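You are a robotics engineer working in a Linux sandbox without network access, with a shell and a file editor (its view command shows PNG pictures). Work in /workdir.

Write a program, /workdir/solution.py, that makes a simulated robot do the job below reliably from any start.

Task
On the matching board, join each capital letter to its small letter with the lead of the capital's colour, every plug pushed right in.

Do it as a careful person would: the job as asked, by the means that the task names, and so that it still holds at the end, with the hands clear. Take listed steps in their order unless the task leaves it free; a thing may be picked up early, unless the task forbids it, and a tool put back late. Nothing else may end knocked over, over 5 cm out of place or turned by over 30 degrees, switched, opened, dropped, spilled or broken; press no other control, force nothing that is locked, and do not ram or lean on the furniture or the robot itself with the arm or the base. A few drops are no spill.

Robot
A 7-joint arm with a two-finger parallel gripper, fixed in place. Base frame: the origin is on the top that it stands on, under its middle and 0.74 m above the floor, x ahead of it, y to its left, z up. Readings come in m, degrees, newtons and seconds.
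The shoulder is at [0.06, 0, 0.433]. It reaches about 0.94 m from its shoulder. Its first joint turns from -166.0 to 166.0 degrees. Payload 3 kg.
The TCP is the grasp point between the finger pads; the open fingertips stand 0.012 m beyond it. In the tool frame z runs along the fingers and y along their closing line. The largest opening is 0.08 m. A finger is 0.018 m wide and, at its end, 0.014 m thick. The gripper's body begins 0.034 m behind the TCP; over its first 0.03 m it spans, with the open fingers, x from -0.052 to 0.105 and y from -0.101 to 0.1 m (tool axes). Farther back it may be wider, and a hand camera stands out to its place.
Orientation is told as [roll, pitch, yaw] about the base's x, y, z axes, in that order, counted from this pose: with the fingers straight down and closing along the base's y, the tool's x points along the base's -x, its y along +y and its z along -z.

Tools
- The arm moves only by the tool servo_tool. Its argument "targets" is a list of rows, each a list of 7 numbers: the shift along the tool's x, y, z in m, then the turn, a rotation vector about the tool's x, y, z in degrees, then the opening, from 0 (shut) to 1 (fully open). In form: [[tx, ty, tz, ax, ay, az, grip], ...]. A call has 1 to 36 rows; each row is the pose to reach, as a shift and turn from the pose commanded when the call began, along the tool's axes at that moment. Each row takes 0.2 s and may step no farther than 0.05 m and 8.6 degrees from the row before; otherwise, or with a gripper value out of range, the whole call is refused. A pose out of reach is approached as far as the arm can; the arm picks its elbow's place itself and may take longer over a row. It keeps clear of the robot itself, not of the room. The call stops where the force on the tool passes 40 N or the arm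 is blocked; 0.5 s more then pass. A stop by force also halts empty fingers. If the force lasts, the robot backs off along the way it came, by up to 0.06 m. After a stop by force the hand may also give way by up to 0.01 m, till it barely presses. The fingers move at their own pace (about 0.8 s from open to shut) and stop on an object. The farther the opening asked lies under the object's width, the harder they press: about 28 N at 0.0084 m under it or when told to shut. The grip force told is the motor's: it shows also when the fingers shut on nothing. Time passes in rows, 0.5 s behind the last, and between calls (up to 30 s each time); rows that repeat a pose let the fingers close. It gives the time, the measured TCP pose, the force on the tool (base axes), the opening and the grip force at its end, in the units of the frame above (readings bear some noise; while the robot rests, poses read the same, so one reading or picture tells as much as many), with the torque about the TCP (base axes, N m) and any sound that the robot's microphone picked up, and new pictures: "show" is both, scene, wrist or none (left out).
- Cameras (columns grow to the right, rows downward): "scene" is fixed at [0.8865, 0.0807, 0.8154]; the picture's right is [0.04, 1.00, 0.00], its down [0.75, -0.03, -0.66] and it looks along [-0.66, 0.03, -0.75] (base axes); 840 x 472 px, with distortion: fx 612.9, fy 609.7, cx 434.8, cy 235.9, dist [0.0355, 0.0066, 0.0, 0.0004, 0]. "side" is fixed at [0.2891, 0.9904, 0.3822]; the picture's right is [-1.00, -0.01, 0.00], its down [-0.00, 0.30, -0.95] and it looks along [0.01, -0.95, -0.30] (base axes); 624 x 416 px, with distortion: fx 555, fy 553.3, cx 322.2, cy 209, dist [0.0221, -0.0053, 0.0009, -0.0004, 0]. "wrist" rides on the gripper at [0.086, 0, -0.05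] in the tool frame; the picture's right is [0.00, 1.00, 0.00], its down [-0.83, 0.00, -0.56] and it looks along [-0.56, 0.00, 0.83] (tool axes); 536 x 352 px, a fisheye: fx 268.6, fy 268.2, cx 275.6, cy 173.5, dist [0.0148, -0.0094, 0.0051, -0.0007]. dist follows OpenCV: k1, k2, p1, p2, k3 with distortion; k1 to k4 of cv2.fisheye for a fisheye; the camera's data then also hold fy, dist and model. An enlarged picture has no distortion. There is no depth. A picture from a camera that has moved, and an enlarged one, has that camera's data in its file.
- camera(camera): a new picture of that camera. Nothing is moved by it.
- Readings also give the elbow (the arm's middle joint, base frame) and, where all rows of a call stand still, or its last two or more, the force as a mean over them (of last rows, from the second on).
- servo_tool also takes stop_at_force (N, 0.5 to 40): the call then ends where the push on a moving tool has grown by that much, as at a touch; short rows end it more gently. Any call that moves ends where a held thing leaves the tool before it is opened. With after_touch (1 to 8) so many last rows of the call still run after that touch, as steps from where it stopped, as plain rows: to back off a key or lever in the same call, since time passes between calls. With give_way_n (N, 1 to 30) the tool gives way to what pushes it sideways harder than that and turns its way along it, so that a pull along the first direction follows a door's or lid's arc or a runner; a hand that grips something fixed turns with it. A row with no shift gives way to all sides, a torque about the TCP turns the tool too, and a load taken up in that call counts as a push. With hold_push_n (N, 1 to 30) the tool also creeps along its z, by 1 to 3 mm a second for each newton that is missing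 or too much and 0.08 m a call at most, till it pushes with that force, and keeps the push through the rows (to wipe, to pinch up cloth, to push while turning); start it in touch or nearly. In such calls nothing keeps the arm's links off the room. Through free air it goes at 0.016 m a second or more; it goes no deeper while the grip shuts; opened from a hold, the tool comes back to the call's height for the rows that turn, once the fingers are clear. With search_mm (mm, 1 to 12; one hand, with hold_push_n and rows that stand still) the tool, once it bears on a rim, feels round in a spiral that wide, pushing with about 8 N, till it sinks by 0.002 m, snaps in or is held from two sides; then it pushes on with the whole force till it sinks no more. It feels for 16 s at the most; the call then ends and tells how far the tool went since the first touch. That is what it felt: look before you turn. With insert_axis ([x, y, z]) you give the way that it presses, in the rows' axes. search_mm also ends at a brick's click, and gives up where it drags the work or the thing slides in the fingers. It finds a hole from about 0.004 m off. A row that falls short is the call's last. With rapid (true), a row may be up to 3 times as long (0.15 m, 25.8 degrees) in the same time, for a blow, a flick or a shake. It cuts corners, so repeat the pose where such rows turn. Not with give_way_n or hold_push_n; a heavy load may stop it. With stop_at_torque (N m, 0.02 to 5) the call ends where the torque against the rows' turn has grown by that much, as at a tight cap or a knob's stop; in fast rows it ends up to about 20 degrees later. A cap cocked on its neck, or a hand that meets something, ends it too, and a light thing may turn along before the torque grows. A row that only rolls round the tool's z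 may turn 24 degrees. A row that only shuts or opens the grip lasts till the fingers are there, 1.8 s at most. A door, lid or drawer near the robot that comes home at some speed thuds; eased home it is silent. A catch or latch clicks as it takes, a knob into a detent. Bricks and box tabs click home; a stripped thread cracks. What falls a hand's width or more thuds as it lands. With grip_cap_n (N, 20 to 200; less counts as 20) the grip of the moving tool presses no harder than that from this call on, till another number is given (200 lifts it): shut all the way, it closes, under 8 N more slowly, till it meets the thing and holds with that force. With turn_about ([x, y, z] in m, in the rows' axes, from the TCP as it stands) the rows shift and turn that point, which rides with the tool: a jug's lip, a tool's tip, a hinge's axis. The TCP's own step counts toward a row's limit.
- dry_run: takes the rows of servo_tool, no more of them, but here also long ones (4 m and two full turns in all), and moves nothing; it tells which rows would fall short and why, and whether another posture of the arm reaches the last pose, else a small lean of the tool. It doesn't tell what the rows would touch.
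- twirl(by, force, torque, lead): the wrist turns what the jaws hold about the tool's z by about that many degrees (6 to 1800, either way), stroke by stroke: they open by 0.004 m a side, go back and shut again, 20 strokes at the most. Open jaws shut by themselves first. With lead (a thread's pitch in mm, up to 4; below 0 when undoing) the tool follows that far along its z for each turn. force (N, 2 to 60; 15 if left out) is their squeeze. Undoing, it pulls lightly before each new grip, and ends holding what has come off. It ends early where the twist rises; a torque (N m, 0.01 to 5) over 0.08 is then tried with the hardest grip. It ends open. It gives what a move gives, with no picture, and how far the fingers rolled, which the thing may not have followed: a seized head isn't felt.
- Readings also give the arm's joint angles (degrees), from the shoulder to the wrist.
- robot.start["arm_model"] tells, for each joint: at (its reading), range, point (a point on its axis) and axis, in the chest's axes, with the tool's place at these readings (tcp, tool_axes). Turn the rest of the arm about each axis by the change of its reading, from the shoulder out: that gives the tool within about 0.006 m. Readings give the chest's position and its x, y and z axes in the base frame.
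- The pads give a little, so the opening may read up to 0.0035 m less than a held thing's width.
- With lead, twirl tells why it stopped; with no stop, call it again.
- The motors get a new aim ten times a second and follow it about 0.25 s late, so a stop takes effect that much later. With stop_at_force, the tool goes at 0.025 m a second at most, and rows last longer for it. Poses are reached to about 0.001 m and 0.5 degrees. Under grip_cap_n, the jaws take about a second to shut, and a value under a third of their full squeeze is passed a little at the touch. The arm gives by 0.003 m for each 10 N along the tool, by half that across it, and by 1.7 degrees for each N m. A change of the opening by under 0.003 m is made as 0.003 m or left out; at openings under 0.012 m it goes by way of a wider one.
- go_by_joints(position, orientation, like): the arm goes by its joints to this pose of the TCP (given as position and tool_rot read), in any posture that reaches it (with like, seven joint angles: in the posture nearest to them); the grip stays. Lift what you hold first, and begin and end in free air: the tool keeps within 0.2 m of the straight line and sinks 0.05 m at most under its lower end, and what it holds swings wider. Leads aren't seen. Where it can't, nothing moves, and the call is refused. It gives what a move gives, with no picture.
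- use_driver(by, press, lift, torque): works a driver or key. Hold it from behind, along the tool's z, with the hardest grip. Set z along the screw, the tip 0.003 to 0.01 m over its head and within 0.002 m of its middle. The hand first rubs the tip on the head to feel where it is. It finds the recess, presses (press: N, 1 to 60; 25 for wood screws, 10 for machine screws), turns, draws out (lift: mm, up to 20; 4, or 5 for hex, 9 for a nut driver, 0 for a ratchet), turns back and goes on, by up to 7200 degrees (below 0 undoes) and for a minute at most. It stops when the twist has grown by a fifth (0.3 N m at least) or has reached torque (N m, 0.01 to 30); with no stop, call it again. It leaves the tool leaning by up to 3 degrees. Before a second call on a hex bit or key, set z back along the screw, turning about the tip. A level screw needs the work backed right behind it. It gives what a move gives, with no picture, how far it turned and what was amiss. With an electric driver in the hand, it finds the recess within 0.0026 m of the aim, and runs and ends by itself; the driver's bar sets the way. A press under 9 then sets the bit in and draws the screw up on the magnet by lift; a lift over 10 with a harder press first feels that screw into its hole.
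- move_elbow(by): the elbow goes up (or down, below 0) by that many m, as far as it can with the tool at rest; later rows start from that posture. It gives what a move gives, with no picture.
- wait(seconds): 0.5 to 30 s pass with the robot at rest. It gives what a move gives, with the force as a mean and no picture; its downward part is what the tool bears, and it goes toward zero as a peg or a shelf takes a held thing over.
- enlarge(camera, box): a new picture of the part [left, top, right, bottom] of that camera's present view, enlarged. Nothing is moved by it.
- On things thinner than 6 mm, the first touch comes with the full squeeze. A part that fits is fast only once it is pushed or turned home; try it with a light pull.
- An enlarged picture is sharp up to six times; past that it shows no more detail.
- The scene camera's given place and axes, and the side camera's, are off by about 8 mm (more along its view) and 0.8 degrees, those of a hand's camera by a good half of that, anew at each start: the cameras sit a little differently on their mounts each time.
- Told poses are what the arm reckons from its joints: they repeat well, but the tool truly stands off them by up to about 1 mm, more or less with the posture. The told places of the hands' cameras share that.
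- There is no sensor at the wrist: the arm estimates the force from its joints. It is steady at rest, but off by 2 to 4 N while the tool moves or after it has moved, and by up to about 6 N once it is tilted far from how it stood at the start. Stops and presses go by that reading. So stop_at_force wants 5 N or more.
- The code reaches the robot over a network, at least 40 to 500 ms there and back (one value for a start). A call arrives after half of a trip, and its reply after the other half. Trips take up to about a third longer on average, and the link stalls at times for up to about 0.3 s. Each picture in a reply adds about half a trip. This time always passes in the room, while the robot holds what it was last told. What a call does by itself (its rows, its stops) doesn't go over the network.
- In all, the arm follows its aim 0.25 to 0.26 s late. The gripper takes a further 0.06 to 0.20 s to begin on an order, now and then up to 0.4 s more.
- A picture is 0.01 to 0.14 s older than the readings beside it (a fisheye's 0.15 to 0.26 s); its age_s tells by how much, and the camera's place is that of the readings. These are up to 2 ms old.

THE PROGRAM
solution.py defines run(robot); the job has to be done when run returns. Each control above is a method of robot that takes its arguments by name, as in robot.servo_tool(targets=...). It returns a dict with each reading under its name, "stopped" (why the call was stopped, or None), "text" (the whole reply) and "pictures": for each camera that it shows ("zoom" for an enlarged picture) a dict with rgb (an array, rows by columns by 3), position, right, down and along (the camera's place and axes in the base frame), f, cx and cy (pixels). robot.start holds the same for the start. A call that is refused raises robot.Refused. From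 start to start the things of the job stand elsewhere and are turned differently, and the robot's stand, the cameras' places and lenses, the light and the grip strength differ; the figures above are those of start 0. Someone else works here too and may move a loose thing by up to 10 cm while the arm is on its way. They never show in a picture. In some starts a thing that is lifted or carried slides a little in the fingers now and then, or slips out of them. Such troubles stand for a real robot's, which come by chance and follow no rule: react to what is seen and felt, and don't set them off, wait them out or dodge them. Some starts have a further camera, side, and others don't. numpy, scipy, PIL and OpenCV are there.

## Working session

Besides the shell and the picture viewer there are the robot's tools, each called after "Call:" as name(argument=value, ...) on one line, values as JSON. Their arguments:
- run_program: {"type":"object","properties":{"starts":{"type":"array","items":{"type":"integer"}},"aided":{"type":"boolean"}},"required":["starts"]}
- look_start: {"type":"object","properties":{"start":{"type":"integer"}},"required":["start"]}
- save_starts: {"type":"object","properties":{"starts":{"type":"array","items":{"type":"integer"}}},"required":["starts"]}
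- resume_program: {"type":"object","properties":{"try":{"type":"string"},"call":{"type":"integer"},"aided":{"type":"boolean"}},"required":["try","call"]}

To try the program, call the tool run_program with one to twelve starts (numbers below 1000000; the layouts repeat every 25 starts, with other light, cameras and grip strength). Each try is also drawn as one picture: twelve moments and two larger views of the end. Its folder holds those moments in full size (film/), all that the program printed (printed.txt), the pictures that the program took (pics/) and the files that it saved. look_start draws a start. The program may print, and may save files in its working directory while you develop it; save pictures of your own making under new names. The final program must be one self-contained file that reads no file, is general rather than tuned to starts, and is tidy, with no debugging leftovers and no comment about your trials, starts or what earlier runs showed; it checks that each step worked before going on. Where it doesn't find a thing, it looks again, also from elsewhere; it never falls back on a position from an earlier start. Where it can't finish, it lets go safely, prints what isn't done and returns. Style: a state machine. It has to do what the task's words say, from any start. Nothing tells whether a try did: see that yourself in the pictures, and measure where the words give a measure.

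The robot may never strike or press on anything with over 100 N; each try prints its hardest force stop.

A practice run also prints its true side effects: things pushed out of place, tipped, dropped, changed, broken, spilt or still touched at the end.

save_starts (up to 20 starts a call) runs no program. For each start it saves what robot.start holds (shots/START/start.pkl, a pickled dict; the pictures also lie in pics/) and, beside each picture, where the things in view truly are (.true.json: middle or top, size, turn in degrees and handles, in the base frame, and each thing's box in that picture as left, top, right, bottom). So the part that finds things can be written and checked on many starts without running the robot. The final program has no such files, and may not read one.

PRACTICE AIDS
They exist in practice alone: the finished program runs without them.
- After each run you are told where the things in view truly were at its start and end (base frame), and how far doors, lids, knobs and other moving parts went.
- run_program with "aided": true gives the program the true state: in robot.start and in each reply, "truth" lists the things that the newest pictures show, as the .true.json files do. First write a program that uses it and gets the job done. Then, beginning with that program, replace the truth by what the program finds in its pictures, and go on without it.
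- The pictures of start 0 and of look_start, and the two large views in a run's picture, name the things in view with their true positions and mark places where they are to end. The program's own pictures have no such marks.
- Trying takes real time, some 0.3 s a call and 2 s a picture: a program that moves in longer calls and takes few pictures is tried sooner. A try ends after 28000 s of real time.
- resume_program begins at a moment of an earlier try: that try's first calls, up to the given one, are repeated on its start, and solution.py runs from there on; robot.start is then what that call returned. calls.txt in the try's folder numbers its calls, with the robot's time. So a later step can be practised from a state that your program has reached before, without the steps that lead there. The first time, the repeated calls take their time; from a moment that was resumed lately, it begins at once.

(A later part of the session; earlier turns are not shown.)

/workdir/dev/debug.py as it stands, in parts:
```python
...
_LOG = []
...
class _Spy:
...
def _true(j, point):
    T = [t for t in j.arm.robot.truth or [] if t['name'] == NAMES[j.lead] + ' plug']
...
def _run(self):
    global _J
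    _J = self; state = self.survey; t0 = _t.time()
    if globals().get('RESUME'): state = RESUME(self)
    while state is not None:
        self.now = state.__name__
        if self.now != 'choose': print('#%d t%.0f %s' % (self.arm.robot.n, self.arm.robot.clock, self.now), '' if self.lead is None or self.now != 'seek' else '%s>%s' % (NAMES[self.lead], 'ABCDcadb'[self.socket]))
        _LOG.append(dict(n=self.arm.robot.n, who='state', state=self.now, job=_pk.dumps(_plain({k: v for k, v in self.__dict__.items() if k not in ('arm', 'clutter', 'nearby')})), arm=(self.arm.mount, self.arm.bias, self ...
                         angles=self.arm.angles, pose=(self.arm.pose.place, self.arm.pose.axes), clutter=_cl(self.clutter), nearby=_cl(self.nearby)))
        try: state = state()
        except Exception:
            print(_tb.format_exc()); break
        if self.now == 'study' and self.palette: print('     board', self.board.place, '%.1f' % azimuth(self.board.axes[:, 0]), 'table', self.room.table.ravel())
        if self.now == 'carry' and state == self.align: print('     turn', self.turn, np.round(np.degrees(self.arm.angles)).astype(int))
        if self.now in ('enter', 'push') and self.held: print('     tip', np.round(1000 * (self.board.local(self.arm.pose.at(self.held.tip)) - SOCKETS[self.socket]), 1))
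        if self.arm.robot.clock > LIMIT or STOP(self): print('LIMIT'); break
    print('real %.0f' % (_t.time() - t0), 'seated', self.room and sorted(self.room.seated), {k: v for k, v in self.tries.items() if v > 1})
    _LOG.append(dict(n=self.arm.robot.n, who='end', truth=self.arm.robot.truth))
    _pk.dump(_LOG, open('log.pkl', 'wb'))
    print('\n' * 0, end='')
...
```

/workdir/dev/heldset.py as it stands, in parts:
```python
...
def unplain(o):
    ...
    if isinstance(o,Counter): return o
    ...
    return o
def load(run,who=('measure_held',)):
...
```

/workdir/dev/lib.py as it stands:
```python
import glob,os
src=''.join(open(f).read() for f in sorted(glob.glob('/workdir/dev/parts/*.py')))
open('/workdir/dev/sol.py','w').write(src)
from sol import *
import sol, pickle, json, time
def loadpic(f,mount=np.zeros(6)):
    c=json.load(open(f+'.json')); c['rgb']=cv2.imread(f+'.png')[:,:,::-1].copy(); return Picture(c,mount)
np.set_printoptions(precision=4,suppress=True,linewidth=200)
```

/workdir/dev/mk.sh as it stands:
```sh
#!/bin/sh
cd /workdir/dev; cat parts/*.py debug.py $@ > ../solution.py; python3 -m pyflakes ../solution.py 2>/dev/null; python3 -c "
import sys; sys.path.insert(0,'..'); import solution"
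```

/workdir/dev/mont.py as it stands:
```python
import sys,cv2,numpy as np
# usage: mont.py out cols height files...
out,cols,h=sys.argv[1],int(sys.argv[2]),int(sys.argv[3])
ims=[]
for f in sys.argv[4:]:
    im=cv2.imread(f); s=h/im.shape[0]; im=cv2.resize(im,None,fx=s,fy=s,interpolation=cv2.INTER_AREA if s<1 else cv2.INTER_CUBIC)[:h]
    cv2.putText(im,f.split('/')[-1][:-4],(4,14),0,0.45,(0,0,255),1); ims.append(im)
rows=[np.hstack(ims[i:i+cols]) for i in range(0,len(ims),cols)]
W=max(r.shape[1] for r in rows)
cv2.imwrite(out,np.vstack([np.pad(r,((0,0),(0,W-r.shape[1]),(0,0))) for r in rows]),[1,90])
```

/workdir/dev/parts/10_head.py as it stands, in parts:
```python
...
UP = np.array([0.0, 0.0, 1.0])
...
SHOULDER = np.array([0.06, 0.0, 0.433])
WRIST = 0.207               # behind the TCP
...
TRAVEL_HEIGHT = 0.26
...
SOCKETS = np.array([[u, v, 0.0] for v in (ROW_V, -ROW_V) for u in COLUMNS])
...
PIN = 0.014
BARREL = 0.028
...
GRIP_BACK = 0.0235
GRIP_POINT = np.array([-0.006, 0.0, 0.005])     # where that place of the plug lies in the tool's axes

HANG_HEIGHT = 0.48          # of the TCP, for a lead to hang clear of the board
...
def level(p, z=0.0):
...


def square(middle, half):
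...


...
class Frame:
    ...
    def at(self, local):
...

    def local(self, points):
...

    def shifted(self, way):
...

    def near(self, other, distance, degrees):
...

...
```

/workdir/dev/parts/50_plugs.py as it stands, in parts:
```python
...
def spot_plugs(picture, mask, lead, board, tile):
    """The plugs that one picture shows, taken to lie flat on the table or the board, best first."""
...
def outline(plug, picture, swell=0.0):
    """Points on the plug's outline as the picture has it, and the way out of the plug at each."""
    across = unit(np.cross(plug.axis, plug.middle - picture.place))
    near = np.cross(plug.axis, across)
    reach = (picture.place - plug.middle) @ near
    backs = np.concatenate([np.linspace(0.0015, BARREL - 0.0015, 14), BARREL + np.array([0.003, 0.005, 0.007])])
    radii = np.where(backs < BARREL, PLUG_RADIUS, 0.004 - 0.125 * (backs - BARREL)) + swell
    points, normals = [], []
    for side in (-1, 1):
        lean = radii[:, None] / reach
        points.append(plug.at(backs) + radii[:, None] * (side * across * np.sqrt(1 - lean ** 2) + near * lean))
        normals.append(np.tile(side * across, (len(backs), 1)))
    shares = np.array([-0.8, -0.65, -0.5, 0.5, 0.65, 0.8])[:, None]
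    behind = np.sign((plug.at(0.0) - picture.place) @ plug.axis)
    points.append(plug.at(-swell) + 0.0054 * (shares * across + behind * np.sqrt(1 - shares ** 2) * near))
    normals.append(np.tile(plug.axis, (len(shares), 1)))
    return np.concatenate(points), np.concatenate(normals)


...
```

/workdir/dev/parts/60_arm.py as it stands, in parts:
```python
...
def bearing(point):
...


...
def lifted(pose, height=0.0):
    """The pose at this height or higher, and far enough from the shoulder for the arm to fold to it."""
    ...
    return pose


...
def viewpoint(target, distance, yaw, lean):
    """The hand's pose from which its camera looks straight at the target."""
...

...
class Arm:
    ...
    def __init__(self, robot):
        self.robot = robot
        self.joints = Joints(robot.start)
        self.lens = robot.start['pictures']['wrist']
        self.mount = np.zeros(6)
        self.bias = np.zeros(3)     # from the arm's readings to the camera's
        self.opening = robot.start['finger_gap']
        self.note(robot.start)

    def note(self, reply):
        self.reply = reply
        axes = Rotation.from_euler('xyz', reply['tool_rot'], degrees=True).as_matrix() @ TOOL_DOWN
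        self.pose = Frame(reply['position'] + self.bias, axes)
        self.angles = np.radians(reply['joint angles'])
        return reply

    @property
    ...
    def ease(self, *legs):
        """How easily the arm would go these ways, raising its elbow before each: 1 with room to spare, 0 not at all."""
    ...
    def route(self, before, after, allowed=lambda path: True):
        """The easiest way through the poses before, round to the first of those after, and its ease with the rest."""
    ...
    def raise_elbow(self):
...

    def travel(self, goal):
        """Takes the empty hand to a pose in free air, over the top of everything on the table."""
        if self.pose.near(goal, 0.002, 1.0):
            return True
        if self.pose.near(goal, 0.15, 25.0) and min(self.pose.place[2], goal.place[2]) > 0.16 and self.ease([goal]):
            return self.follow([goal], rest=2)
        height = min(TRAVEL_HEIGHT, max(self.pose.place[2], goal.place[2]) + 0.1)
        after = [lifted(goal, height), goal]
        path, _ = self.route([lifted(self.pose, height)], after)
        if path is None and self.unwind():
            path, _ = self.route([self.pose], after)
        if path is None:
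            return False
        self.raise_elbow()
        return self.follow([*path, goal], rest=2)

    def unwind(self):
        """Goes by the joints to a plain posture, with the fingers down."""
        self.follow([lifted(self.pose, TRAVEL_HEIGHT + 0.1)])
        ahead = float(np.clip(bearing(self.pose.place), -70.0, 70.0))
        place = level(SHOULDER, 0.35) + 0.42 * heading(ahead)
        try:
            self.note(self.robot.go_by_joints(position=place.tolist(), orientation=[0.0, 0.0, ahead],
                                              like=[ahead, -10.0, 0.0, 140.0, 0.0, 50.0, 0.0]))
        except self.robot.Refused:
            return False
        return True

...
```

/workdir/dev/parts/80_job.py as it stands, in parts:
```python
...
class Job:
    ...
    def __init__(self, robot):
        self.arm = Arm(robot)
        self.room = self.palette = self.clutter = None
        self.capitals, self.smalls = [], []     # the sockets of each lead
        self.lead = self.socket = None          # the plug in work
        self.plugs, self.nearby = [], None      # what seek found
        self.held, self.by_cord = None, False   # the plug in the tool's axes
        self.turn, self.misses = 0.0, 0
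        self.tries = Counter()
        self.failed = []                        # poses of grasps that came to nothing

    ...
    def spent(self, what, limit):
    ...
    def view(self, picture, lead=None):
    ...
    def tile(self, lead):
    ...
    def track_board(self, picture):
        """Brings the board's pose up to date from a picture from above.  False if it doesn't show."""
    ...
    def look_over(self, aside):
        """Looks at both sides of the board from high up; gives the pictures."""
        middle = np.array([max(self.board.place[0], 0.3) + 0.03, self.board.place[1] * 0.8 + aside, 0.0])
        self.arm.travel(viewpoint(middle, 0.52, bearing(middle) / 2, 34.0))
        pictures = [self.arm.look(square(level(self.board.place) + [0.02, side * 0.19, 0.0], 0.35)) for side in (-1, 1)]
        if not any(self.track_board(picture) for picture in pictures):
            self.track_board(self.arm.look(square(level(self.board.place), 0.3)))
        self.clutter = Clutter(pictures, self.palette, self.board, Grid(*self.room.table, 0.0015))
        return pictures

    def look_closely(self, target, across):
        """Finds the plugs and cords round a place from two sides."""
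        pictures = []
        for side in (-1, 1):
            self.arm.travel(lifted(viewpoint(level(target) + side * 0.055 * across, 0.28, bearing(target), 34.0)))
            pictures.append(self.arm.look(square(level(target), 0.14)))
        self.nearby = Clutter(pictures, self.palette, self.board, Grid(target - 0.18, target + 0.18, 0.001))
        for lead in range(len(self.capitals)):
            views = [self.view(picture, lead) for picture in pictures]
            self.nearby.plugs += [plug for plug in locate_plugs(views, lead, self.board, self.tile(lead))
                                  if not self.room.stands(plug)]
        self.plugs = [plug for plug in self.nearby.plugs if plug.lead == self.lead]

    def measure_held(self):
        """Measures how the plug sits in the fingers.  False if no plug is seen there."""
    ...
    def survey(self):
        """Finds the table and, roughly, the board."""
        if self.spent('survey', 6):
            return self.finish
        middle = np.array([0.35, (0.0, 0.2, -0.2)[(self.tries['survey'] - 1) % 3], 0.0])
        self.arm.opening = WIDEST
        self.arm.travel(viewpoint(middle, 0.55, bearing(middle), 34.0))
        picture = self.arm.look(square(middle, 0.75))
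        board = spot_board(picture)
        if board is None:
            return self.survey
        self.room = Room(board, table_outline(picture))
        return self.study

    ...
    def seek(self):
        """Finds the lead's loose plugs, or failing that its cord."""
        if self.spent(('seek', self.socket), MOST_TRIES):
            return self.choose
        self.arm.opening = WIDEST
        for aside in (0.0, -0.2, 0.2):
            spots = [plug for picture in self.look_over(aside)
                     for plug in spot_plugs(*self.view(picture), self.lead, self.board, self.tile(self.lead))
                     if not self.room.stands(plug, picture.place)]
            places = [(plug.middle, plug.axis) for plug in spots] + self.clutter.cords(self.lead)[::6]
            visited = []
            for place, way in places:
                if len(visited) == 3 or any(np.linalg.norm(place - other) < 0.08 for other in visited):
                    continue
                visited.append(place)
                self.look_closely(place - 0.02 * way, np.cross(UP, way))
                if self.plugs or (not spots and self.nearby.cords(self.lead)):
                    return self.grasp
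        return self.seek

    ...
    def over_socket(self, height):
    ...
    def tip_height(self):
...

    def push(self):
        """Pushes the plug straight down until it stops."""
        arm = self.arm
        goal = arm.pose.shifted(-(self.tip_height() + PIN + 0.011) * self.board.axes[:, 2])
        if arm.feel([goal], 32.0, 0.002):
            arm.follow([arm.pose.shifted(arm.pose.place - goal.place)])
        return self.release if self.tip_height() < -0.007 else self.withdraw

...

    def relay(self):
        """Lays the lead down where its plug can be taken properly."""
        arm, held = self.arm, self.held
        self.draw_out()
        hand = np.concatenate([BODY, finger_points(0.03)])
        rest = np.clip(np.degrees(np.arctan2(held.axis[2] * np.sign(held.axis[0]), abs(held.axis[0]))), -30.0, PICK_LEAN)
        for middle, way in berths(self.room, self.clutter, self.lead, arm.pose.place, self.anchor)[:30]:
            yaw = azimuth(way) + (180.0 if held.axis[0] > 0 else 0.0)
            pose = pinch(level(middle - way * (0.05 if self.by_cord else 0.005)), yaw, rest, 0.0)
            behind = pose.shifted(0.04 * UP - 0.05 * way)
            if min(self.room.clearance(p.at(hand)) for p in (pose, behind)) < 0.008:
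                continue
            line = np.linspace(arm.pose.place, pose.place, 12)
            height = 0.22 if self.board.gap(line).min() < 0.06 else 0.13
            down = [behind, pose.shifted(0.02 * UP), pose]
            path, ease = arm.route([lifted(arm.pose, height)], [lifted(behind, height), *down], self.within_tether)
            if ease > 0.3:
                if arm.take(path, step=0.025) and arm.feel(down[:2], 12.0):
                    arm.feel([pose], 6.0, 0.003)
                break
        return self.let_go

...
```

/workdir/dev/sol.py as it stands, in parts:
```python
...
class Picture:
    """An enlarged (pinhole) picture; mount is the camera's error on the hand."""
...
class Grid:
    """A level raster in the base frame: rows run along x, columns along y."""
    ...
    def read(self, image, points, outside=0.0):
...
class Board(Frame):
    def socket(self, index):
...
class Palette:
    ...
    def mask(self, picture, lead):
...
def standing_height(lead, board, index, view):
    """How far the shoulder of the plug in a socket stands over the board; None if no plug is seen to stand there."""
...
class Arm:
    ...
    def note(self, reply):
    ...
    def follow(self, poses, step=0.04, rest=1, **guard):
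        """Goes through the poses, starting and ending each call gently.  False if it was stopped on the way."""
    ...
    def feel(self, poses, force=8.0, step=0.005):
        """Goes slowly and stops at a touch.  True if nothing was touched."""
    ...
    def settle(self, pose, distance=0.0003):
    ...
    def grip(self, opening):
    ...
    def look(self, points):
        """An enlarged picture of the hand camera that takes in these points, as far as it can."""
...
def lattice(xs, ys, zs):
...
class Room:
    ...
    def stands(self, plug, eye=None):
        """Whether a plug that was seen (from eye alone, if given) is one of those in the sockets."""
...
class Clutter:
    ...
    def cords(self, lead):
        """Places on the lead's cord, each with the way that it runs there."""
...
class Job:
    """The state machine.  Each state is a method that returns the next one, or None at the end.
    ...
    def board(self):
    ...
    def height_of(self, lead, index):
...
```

```bash
cd /workdir && cat > dev/resume.py <<'EOF'


# ---- development only: go on from a logged state.  Needs FROM = (run, call)
def _unplain(o):
    if isinstance(o, tuple) and len(o) == 3 and isinstance(o[0], str) and o[0] == 'obj':
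        x = object.__new__(globals()[o[1]]); x.__dict__.update(_unplain(o[2])); return x
    if isinstance(o, Counter): return o
    if isinstance(o, dict): return {k: _unplain(v) for k, v in o.items()}
    if isinstance(o, list): return [_unplain(v) for v in o]
    return o
def _uncl(d):
    if not d: return None
    c = object.__new__(Clutter); low, step, shape = d['grid']
    c.grid = Grid(low, low + (np.array(shape) - 0.5) * step, step)
    c.leads = [np.unpackbits(m)[:shape[0] * shape[1]].reshape(shape).astype(bool) for m in d['leads']]; c.plugs = _unplain(d['plugs'])
    return c
def run(robot):
    global RESUME
    name, call = FROM[:2]
    log = _pk.load(open('/workdir/runs/%s/log.pkl' % name, 'rb'))
    first = next((e['start'] for e in log if e['who'] == 'start'), None) or _pk.load(open('/workdir/shots/%s/start.pkl' % name.split('start')[1], 'rb'))
    e = [e for e in log if e['who'] == 'state' and e['n'] == call and (len(FROM) < 3 or e['state'] == FROM[2])][-1]
    now = {k: v for k, v in robot.start.items() if k != 'pictures'}
    if 'joint angles' not in now: now = {k: v for k, v in robot.wait(seconds=0.5).items() if k != 'pictures'}; call += 1
    robot.start.update(first); robot.start.update({k: v for k, v in now.items() if not k.startswith('chest')})
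    spy = _Spy(robot); spy.n = call; spy.clock = now['clock']; spy.truth = now.get('truth')
    job = Job(spy)
    job.__dict__.update(_unplain(_pk.loads(e['job'])))
    job.arm.mount, job.arm.bias, job.arm.opening = e['arm']; job.arm.note(robot.start)
    job.clutter, job.nearby = _uncl(e['clutter']), _uncl(e['nearby'])
    if job.nearby: job.plugs = [p for p in job.nearby.plugs if p.lead == job.lead]
    RESUME = lambda j: (globals().get('PREP') or (lambda j: None))(j) or getattr(j, e['state'])
    job.run()
EOF
python3 - <<'EOF'
import re
s=open('/workdir/dev/debug.py').read()
s=s.replace("    if globals().get('RESUME'): state = RESUME(self)\n","    _LOG.append(dict(who='start', n=0, start={k: v for k, v in self.arm.robot.start.items() if k != 'truth'}))\n    self.now = 'start'\n    if globals().get('RESUME'): state = RESUME(self)\n")
open('/workdir/dev/debug.py','w').write(s)
EOF
cat > dev/y1.py <<'EOF'
FROM = ('018_start1', 67)
def PREP(j):
    arm = j.arm
    def show(tag):
        r = arm.reply; t = _true(j, j.board.socket(j.socket))
        print('%-6s t%.1f tip' % (tag, r['clock']), np.round(1000 * (j.board.local(arm.pose.at(j.held.tip)) - SOCKETS[j.socket]), 1), 'F', np.round(np.array(r['wrist_force']) @ j.board.axes, 1), 'T', r['ft_torque'], r['finger_gap'], r['finger_force'], t['centre'], t['tilt'], r.get('heard'))
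    show('start')
    p0 = arm.pose
    for d in range(2, 26, 2):
        arm.follow([p0.shifted(-0.001 * d * UP)], step=0.002, rest=2); show('%d' % d)
    def end(): return None
    return end
EOF
dev/mk.sh resume.py y1.py
```

```text
(no output)
```

Call:
resume_program(try="018_start1", call=67, aided=true)

```text
start 1: the program ran to its end; ended at 131 s after 12 calls; force stops 1, the hardest at 44 N; side effects: match board is still touched; lead blue a is still touched; picture: runs/019_start1/film.png
truly, at the start (base frame, m): pink lead middle [0.218, -0.094, 0.004]; pink plug middle [0.296, -0.181, 0.006], turned 31.0 degrees; pink plug middle [0.26, -0.202, 0.007], turned 28.0 degrees; yellow lead middle [0.361, -0.153, 0.004]; yellow plug middle [0.366, -0.269, 0.006], turned -9.0 degrees; yellow plug middle [0.325, -0.262, 0.007], turned -12.0 degrees; green lead middle [0.469, -0.13, 0.004]; green plug middle [0.478, -0.246, 0.006], turned -7.0 degrees; green plug middle [0.437, -0.241, 0.007], turned -9.0 degrees; blue lead middle [0.526, 0.396, 0.003]; blue plug middle [0.423, 0.343, 0.006], turned -73.0 degrees; blue plug middle [0.412, 0.382, 0.006], turned -75.0 degrees; matching board middle [0.288, 0.193, 0.02], turned 89.0 degrees
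truly, at the end (base frame, m): pink lead middle [0.218, -0.094, 0.004]; pink plug middle [0.296, -0.181, 0.006], turned 31.0 degrees; pink plug middle [0.26, -0.202, 0.007], turned 28.0 degrees; yellow lead middle [0.361, -0.153, 0.004]; yellow plug middle [0.366, -0.269, 0.006], turned -9.0 degrees; yellow plug middle [0.325, -0.262, 0.007], turned -12.0 degrees; green lead middle [0.469, -0.13, 0.004]; green plug middle [0.478, -0.246, 0.006], turned -7.0 degrees; green plug middle [0.437, -0.241, 0.007], turned -9.0 degrees; blue lead middle [0.207, 0.37, 0.039]; blue plug middle [0.269, 0.293, 0.052], turned 138.0 degrees; blue plug middle [0.087, 0.476, 0.007], turned -153.0 degrees; matching board middle [0.288, 0.193, 0.02], turned 89.0 degrees
start  t113.3 tip [-0.3 -1.3 -3.9] F [-1.9  2.4  4.1] T [0.31, 0.07, -0.15] 0.0105 27.6 [0.269, 0.293, 0.062] 2 None
2      t114.8 tip [-0.2 -1.6 -6.5] F [-1.4  0.3  2.1] T [0.25, -0.04, -0.25] 0.0105 28.4 [0.269, 0.293, 0.06] 2 None
4      t116.0 tip [-0.2 -1.5 -7.4] F [-1.5  0.5  3. ] T [0.27, 0.02, -0.21] 0.0105 27.8 [0.269, 0.293, 0.059] 2 None
6      t117.5 tip [-0.2 -1.4 -8.2] F [-2.8  1.3  8.9] T [0.34, 0.12, -0.2] 0.0105 28.0 [0.269, 0.293, 0.058] 2 None
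8      t118.9 tip [-0.2 -1.8 -9.2] F [-0.9  1.9 19.1] T [0.32, 0.3, -0.11] 0.0105 27.9 [0.269, 0.293, 0.057] 3 None
10     t120.6 tip [  0.1  -2.2 -12. ] F [-2.7  1.  24. ] T [0.18, 0.25, 0.07] 0.0111 27.6 [0.269, 0.293, 0.056] 3 None
     #73 heard snap [0.278, 0.2927, 0.0595] F [0.3, 0.8, 18.1]
12     t122.2 tip [  0.1  -1.5 -17.2] F [ 0.8 -0.3 18.1] T [0.15, 0.53, 0.08] 0.0111 28.0 [0.268, 0.293, 0.052] 1 snap
14     t123.5 tip [  0.1  -1.3 -17.3] F [ 1.3 -0.1 21.6] T [0.1, 0.55, 0.07] 0.0111 28.5 [0.268, 0.293, 0.052] 1 None
16     t124.9 tip [ -0.2  -1.3 -19.8] F [ 1.5  1.1 22.9] T [0.06, 0.45, 0.04] 0.0111 27.9 [0.268, 0.293, 0.052] 1 None
18     t126.4 tip [ -0.3  -1.3 -21.5] F [ 0.7  1.8 25.4] T [-0.03, 0.28, 0.03] 0.0111 28.1 [0.268, 0.293, 0.052] 0 None
20     t127.8 tip [ -0.3  -1.4 -21.5] F [-0.6  3.2 34.2] T [-0.11, 0.3, 0.0] 0.0111 28.0 [0.268, 0.293, 0.052] 0 None
     #78 STOP 2: the force on the tool passed its limit at 44 N (the  [0.2785, 0.2925, 0.0551] F [2.3, -0.4, 0.9]
22     t128.9 tip [ -0.1  -2.  -21.6] F [-0.3 -2.3  0.9] T [-0.01, 0.12, -0.16] 0.0111 27.9 [0.269, 0.293, 0.052] 0 None
24     t131.2 tip [ -0.2  -1.8 -21.5] F [-2.3  0.  20. ] T [-0.09, 0.22, -0.15] 0.0111 28.0 [0.269, 0.293, 0.052] 0 None
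#79 t131 end 
real 30 seated [] {}
```

```bash
cd /workdir && cat > dev/y1.py <<'EOF'
FROM = ('018_start1', 67)
def PREP(j):
    arm = j.arm
    def show(tag):
        r = arm.reply; t = _true(j, j.board.socket(j.socket))
        print('%-6s t%.1f corner' % (tag, r['clock']), np.round(1000 * (j.board.local(arm.pose.at([0.009, 0, 0.012])) - SOCKETS[j.socket]), 1), 'F', np.round(np.array(r['wrist_force']) @ j.board.axes, 1), r['finger_gap'], r['finger_force'], t['centre'], t['tilt'], r.get('heard'))
    show('start')
    arm.feel([arm.pose.shifted(-0.012 * UP)], 12.0, 0.002); show('push')
    arm.grip(0.024); show('open')
    arm.robot.enlarge(camera='side', box=[280, 150, 400, 260])
    pose = Frame(j.board.socket(j.socket) + (BARREL + 0.0075) * UP - arm.pose.axes @ [0.009, 0, 0.012], arm.pose.axes)
    arm.follow([pose], step=0.004); arm.settle(pose); show('up')
    arm.look(j.board.socket(j.socket) + lattice((-0.02, 0.02), (-0.02, 0.02), (-0.004, 0.058)))
    arm.grip(0.0); show('shut')
    arm.look(j.board.socket(j.socket) + lattice((-0.02, 0.02), (-0.02, 0.02), (-0.004, 0.058)))
    for d in range(2, 20, 2):
        ok = arm.follow([arm.pose.shifted(-0.002 * UP)], step=0.002, rest=2); show('%d' % d)
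        if not ok: break
    arm.grip(0.026); show('open')
    arm.feel([arm.pose.shifted(-0.04 * arm.pose.axes[:, 2])], 15.0); show('back')
    j.height_of(j.lead, j.socket)
    def end(): return None
    return end
EOF
dev/mk.sh resume.py y1.py
```

```text
(no output)
```

Call:
resume_program(try="018_start1", call=67, aided=true)

```text
start 1: the program ran to its end; ended at 142 s after 22 calls; force stops 1, the hardest at 43 N; side effects: none; picture: runs/020_start1/film.png
truly, at the start (base frame, m): pink lead middle [0.218, -0.094, 0.004]; pink plug middle [0.296, -0.181, 0.006], turned 31.0 degrees; pink plug middle [0.26, -0.202, 0.007], turned 28.0 degrees; yellow lead middle [0.361, -0.153, 0.004]; yellow plug middle [0.366, -0.269, 0.006], turned -9.0 degrees; yellow plug middle [0.325, -0.262, 0.007], turned -12.0 degrees; green lead middle [0.469, -0.13, 0.004]; green plug middle [0.478, -0.246, 0.006], turned -7.0 degrees; green plug middle [0.437, -0.241, 0.007], turned -9.0 degrees; blue lead middle [0.526, 0.396, 0.003]; blue plug middle [0.423, 0.343, 0.006], turned -73.0 degrees; blue plug middle [0.412, 0.382, 0.006], turned -75.0 degrees; matching board middle [0.288, 0.193, 0.02], turned 89.0 degrees
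truly, at the end (base frame, m): pink lead middle [0.218, -0.094, 0.004]; pink plug middle [0.296, -0.181, 0.006], turned 31.0 degrees; pink plug middle [0.26, -0.202, 0.007], turned 28.0 degrees; yellow lead middle [0.361, -0.153, 0.004]; yellow plug middle [0.366, -0.269, 0.006], turned -9.0 degrees; yellow plug middle [0.325, -0.262, 0.007], turned -12.0 degrees; green lead middle [0.469, -0.13, 0.004]; green plug middle [0.478, -0.246, 0.006], turned -7.0 degrees; green plug middle [0.437, -0.241, 0.007], turned -9.0 degrees; blue lead middle [0.207, 0.37, 0.039]; blue plug middle [0.268, 0.293, 0.052], turned 139.0 degrees; blue plug middle [0.087, 0.476, 0.007], turned -153.0 degrees; matching board middle [0.288, 0.193, 0.02], turned 89.0 degrees
start  t113.3 corner [-0.3 -8.9 17.4] F [-1.9  2.4  4.1] 0.0105 27.6 [0.269, 0.293, 0.062] 2 None
     #68 STOP 7: dF as much as was aske [0.2784, 0.2924, 0.0686] F [-1.7, -0.5, 2.5]
push   t115.3 corner [-0.2 -9.4 13.3] F [-0.5  1.7  2.5] 0.0105 27.9 [0.269, 0.293, 0.058] 3 None
open   t116.8 corner [-0.2 -9.4 13.3] F [-0.3  0.9  0.2] 0.0237 0.1 [0.269, 0.293, 0.058] 1 None
up     t122.8 corner [ 0.2 -1.  36. ] F [ 2.1 -0.2 -2. ] 0.0237 0.1 [0.269, 0.293, 0.058] 1 None
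shut   t124.3 corner [ 0.2 -0.9 35.7] F [ 2.3 -0.2 -1.8] 0.006 27.5 [0.269, 0.293, 0.058] 1 None
2      t125.9 corner [ 0.3 -1.1 35.5] F [1.7 0.3 4.4] 0.006 28.3 [0.269, 0.293, 0.058] 2 None
4      t127.4 corner [ 0.3 -0.8 34.5] F [ 1.4 -0.4  9.9] 0.006 28.2 [0.269, 0.293, 0.057] 2 None
6      t128.8 corner [ 0.5 -1.2 34.1] F [ 0.5  0.8 15.3] 0.006 28.1 [0.269, 0.293, 0.057] 2 None
8      t130.3 corner [ 0.8 -1.3 33.6] F [-0.1  1.4 20.2] 0.006 27.8 [0.269, 0.293, 0.056] 3 None
     #82 heard snap [0.2694, 0.2932, 0.0848] F [-2.0, 0.2, 13.6]
10     t131.7 corner [ 0.5 -0.3 29.4] F [ 0.2  2.  13.6] 0.006 28.1 [0.269, 0.293, 0.052] 2 snap
12     t133.2 corner [ 0.5 -0.3 29.4] F [-1.1  3.4 20.8] 0.006 27.5 [0.269, 0.293, 0.052] 2 None
14     t134.6 corner [ 0.6 -0.2 29.1] F [-1.8  4.6 27. ] 0.006 27.9 [0.269, 0.293, 0.052] 2 None
16     t136.1 corner [ 0.6 -0.2 27.7] F [-2.   5.4 29.2] 0.0066 27.6 [0.269, 0.293, 0.052] 2 None
     #86 STOP 4: the force on the tool passed its limit at 43 N (the  [0.2688, 0.2931, 0.0831] F [-1.6, 0.0, -0.2]
18     t137.5 corner [ 0.3  0.4 27.7] F [-0.   1.6 -0.2] 0.0066 28.1 [0.268, 0.293, 0.052] 1 None
open   t138.9 corner [ 0.8 -0.7 27.6] F [ 1.   1.5 -1.6] 0.0255 0.1 [0.268, 0.293, 0.052] 1 None
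back   t142.0 corner [  0.7 -27.6  56.5] F [ 0.  -0.7  0.3] 0.0255 0.1 [0.268, 0.293, 0.052] 1 None
     stands -0.5 [0.268, 0.293, 0.052]
#89 t142 end 
real 41 seated [] {}
```

```bash
cd /workdir && ls runs/020_start1/pics | tail -12; python3 dev/mont.py v/a.jpg 4 400 $(ls runs/020_start1/pics/*zoom.png | tail -4)
```

```text
090_zoom.json
090_zoom.png
096_zoom.json
096_zoom.png
099_zoom.json
099_zoom.png
113_zoom.json
113_zoom.png
```

View /workdir/v/a.jpg

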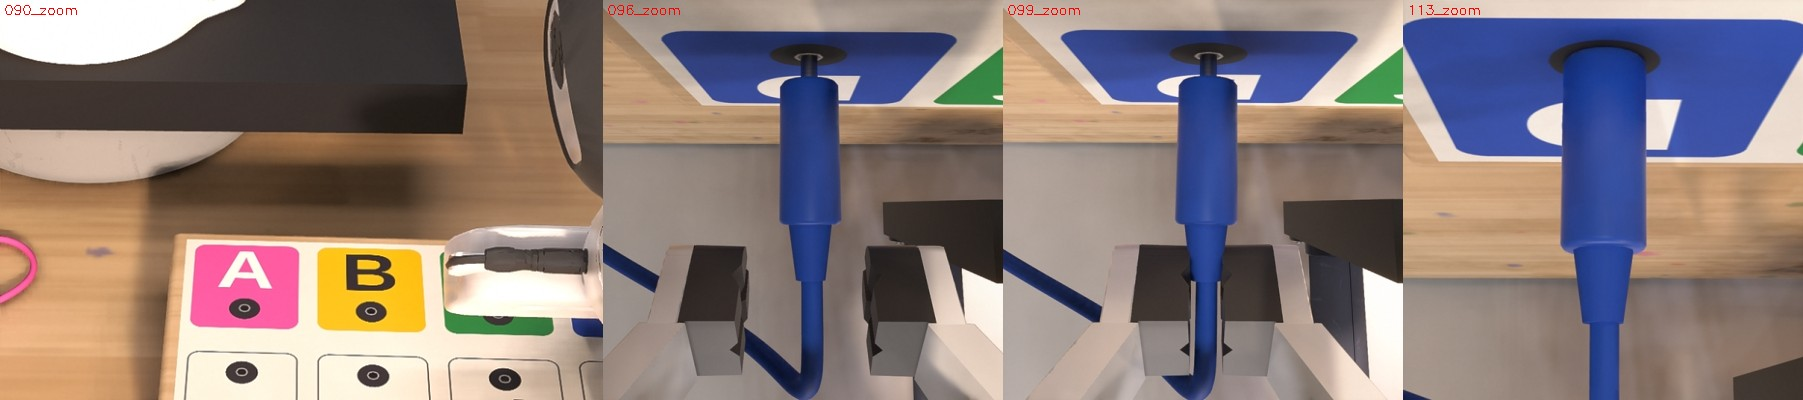

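```bash
cd /workdir/dev && cat > t23.py <<'EOF'
from heldset import *
import sys
for run in sys.argv[1:]:
    L=pickle.load(open('/workdir/runs/%s/log.pkl'%run,'rb'))
    fs=sorted(glob.glob('/workdir/runs/%s/pics/*_zoom.png'%run),key=lambda f:int(os.path.basename(f).split('_')[0]))
    P=[e for e in L if 'pic' in e]
    job=unplain(pickle.loads([e for e in pickle.load(open('/workdir/runs/018_start1/log.pkl','rb')) if e['who']=='state' and e['n']==67][0]['job']))
    for e,f in zip(P,fs[-len(P):]):
        pic=Picture(dict(e['pic'],rgb=cv2.imread(f)[:,:,::-1].copy()),e['mount'])
        b=job['room'].board
        print(f,e['who'],standing_height(3,b,3,(pic,job['palette'].mask(pic,3))))
EOF
python3 t23.py 020_start1; ls ../runs/020_start1/pics | wc -l
```

```text
/workdir/runs/020_start1/pics/096_zoom.png PREP 0.005557162832678929
/workdir/runs/020_start1/pics/099_zoom.png PREP 0.005610774603398189
/workdir/runs/020_start1/pics/113_zoom.png height_of -0.0004957025880469502
8
```

```bash
cd /workdir && python3 - <<'EOF'
import re
p='dev/parts/80_job.py'; s=open(p).read()
a=s.index("    def push(self):"); b=s.index("    def relay(self):")
s=s[:a]+'''    def bear_down(self, depth, force):
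        """Pushes straight down until the force or the depth is reached, and eases off.  True if a plug snapped in."""
        arm = self.arm
        arm.sounds.clear()
        goal = arm.pose.shifted(-depth * self.board.axes[:, 2])
        if arm.feel([goal], force, 0.002):
            arm.follow([arm.pose.shifted(arm.pose.place - goal.place)])
        return 'snap' in arm.sounds

    def push(self):
        """Pushes the plug in, as far as the fingers' hold on its barrel allows."""
        self.proud = 0.0 if self.bear_down(self.tip_height() + PIN + 0.007, 18.0) else 0.006
        return self.release if self.tip_height() < -0.0055 else self.withdraw

    def over_rim(self, height):
        """The pose in which the fingers' lowest corners are this high over the barrel of a plug that is home."""
        axes = self.over_socket(0.0).axes
        return Frame(self.board.socket(self.socket) + (BARREL + height) * self.board.axes[:, 2] - axes @ CORNER, axes)

    def release(self):
        """Opens the fingers, raises them beside the cord and sees how far in the plug is."""
        self.arm.grip(0.024)
        self.arm.follow([self.over_rim(0.008)], step=0.004, rest=2)
        seen = self.height_of(self.lead, self.socket)
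        self.proud = self.proud if seen is None else seen
        if self.proud > HOME and not self.spent(('press', self.socket), 4):
            return self.press
        self.room.seated[self.socket] = self.lead
        self.unsure[self.socket] = self.proud > HOME
        return self.leave

    def height_of(self, lead, index):
        picture = self.arm.look(self.board.socket(index) + lattice((-0.015, 0.015), (-0.015, 0.015), (-0.004, 0.05)))
        return standing_height(lead, self.board, index, self.view(picture, lead))

    def press(self):
        """Shuts the fingers on the cord's sleeve, so that they bear on the barrel's rim, and presses the plug home."""
        self.arm.settle(self.over_rim(self.proud + 0.002), 0.0006)
        self.arm.grip(0.0)
        if self.arm.gap < 0.002:
            self.arm.grip(0.024)
            return self.leave
        snapped = self.bear_down(self.proud + 0.014, 30.0)
        self.proud = 0.0 if snapped else (self.arm.pose.place - self.over_rim(0.0015).place)[2]
        return self.release

    def leave(self):
        """Draws the open fingers back from the plug."""
        arm, self.held = self.arm, None
        arm.feel([arm.pose.shifted(-0.03 * arm.pose.axes[:, 2])], 15.0)
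        arm.follow([arm.pose.shifted(-0.06 * arm.pose.axes[:, 2])], step=0.02, rest=0)
        return self.choose

'''+s[b:]
s=s.replace("""        self.turn, self.misses = 0.0, 0
""","""        self.turn, self.misses = 0.0, 0
        self.proud, self.unsure = 0.0, {}       # how far the plug stands out; sockets whose plugs aren't home
""")
s=s.replace('''        middle = np.array([max(self.board.place[0], 0.3) + 0.03, self.board.place[1] * 0.8 + aside, 0.0])
        self.arm.travel(viewpoint(middle, 0.52, bearing(middle) / 2, 34.0))
''','''        middle = np.array([max(self.board.place[0], 0.3) + 0.03, self.board.place[1] * 0.8 + aside, 0.0])
        self.arm.look_down(middle, 0.52, bearing(middle) / 2)
''')
s=s.replace('''        if not any(self.track_board(picture) for picture in pictures):
            self.track_board(self.arm.look(square(level(self.board.place), 0.3)))
''','''        if not any(map(self.track_board, pictures)) and not self.track_board(self.arm.look(square(middle, 0.5))):
            return []
''')
s=s.replace('''        pictures = []
        for side in (-1, 1):
            self.arm.travel(lifted(viewpoint(level(target) + side * 0.055 * across, 0.28, bearing(target), 34.0)))
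            pictures.append(self.arm.look(square(level(target), 0.14)))
''','''        pictures = []
        for side in (-1, 1):
            if not self.arm.look_down(level(target) + side * 0.055 * across, 0.28, bearing(target)):
                return False
            pictures.append(self.arm.look(square(level(target), 0.14)))
''')
s=s.replace('''        self.plugs = [plug for plug in self.nearby.plugs if plug.lead == self.lead]
''','''        self.plugs = [plug for plug in self.nearby.plugs if plug.lead == self.lead]
        return True
''')
s=s.replace('''            spots = [plug for picture in self.look_over(aside)
                     for plug in spot_plugs(*self.view(picture), self.lead, self.board, self.tile(self.lead))
                     if not self.room.stands(plug, picture.place)]
''','''            pictures = self.look_over(aside)
            if not pictures:
                continue
            spots = [plug for picture in pictures
                     for plug in spot_plugs(*self.view(picture), self.lead, self.board, self.tile(self.lead))
                     if not self.room.stands(plug, picture.place)]
''')
s=s.replace('''                self.look_closely(place - 0.02 * way, np.cross(UP, way))
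                if self.plugs or (not spots and self.nearby.cords(self.lead)):
                    return self.grasp
''','''                if self.look_closely(place - 0.02 * way, np.cross(UP, way)):
                    if self.plugs or (not spots and self.nearby.cords(self.lead)):
                        return self.grasp
''')
s=s.replace("self.arm.travel(viewpoint(middle, 0.55, bearing(middle), 34.0))","self.arm.look_down(middle, 0.55, bearing(middle))")
open(p,'w').write(s)

p='dev/parts/60_arm.py'; s=open(p).read()
s=s.replace('''        self.opening = robot.start['finger_gap']
''','''        self.opening = robot.start['finger_gap']
        self.sounds = set()
''')
s=s.replace('''        self.angles = np.radians(reply['joint angles'])
''','''        self.angles = np.radians(reply['joint angles'])
        self.sounds.update((reply.get('heard') or '').replace(',', ' ').split())
''')
a=s.index("    def travel(self, goal):"); b=s.index("    def unwind(self):")
s=s[:a]+'''    def travel(self, goal):
        """Takes the empty hand to a pose in free air; where it can't from its posture, then from a plain one."""
        return self.go_over(goal) or self.unwind() and self.go_over(goal)

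    def go_over(self, goal):
        if self.pose.near(goal, 0.002, 1.0):
            return True
        if self.pose.near(goal, 0.15, 25.0) and min(self.pose.place[2], goal.place[2]) > 0.16 and self.ease([goal]):
            return self.follow([goal], rest=2)
        height = min(TRAVEL_HEIGHT, max(self.pose.place[2], goal.place[2]) + 0.1)
        path, _ = self.route([lifted(self.pose, height)], [lifted(goal, height), goal])
        if path is None:
            return False
        self.raise_elbow()
        return self.follow([*path, goal], rest=2)

    def look_down(self, target, distance, yaw):
        """Takes the camera over a place: straight over it, or where that is far out, as nearly as may be."""
        poses = [lifted(viewpoint(target, distance, yaw, lean)) for lean in (34.0, 24.0, 14.0, 4.0)]
        return self.travel(next((pose for pose in poses if np.linalg.norm(pose.at([0, 0, -WRIST]) - SHOULDER) < 0.64), poses[-1]))

'''+s[b:]
open(p,'w').write(s)

p='dev/parts/10_head.py'; s=open(p).read()
s=s.replace("GRIP_POINT = np.array([-0.006, 0.0, 0.005])     # where that place of the plug lies in the tool's axes\n","CORNER = np.array([0.009, 0.0, 0.012])      # of the fingers, lowest while they hold a plug upright\nHOME = 0.002                # a plug that has not snapped in stands out by more than this\n")
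open(p,'w').write(s)

p='dev/parts/50_plugs.py'; s=open(p).read()
s=s.replace("lean = radii[:, None] / reach","lean = np.clip(radii[:, None] / reach, -0.9, 0.9)")
open(p,'w').write(s)
EOF
grep -n "heard" runs/020_start1/printed.txt | head -3
python3 - <<'EOF'
import pickle,numpy as np
s=pickle.load(open('/workdir/shots/1/start.pkl','rb'))
m=s['arm_model']; P=np.array(m['point']); print(P, np.linalg.norm(P[3]-P[1]), np.linalg.norm(P[5]-P[3]), m['range'])
EOF
```

```text
11:     #82 heard snap [0.2694, 0.2932, 0.0848] F [-2.0, 0.2, 13.6]
[[ 0.06    0.      0.    ]
 [ 0.06    0.      0.    ]
 [-0.0018 -0.0054  0.3099]
 [ 0.0785  0.0042  0.3261]
 [ 0.398   0.0408  0.1005]
 [ 0.398   0.0408  0.1005]
 [ 0.4854  0.0506 -0.0065]] 0.326651343178013 0.392829695924328 [[-164.0, 164.0], [-99.0, 99.0], [-164.0, 164.0], [6.0, 174.0], [-164.0, 164.0], [-33.0, 179.0], [-209.0, 119.0]]
```

```bash
cd /workdir && cat > dev/lim.py <<'EOF'
LIMIT = 1300
STOP = lambda j: j.tries['seek', j.socket] > 2 or j.now in ('regain_board',)
EOF
dev/mk.sh lim.py
```

```text
(no output)
```

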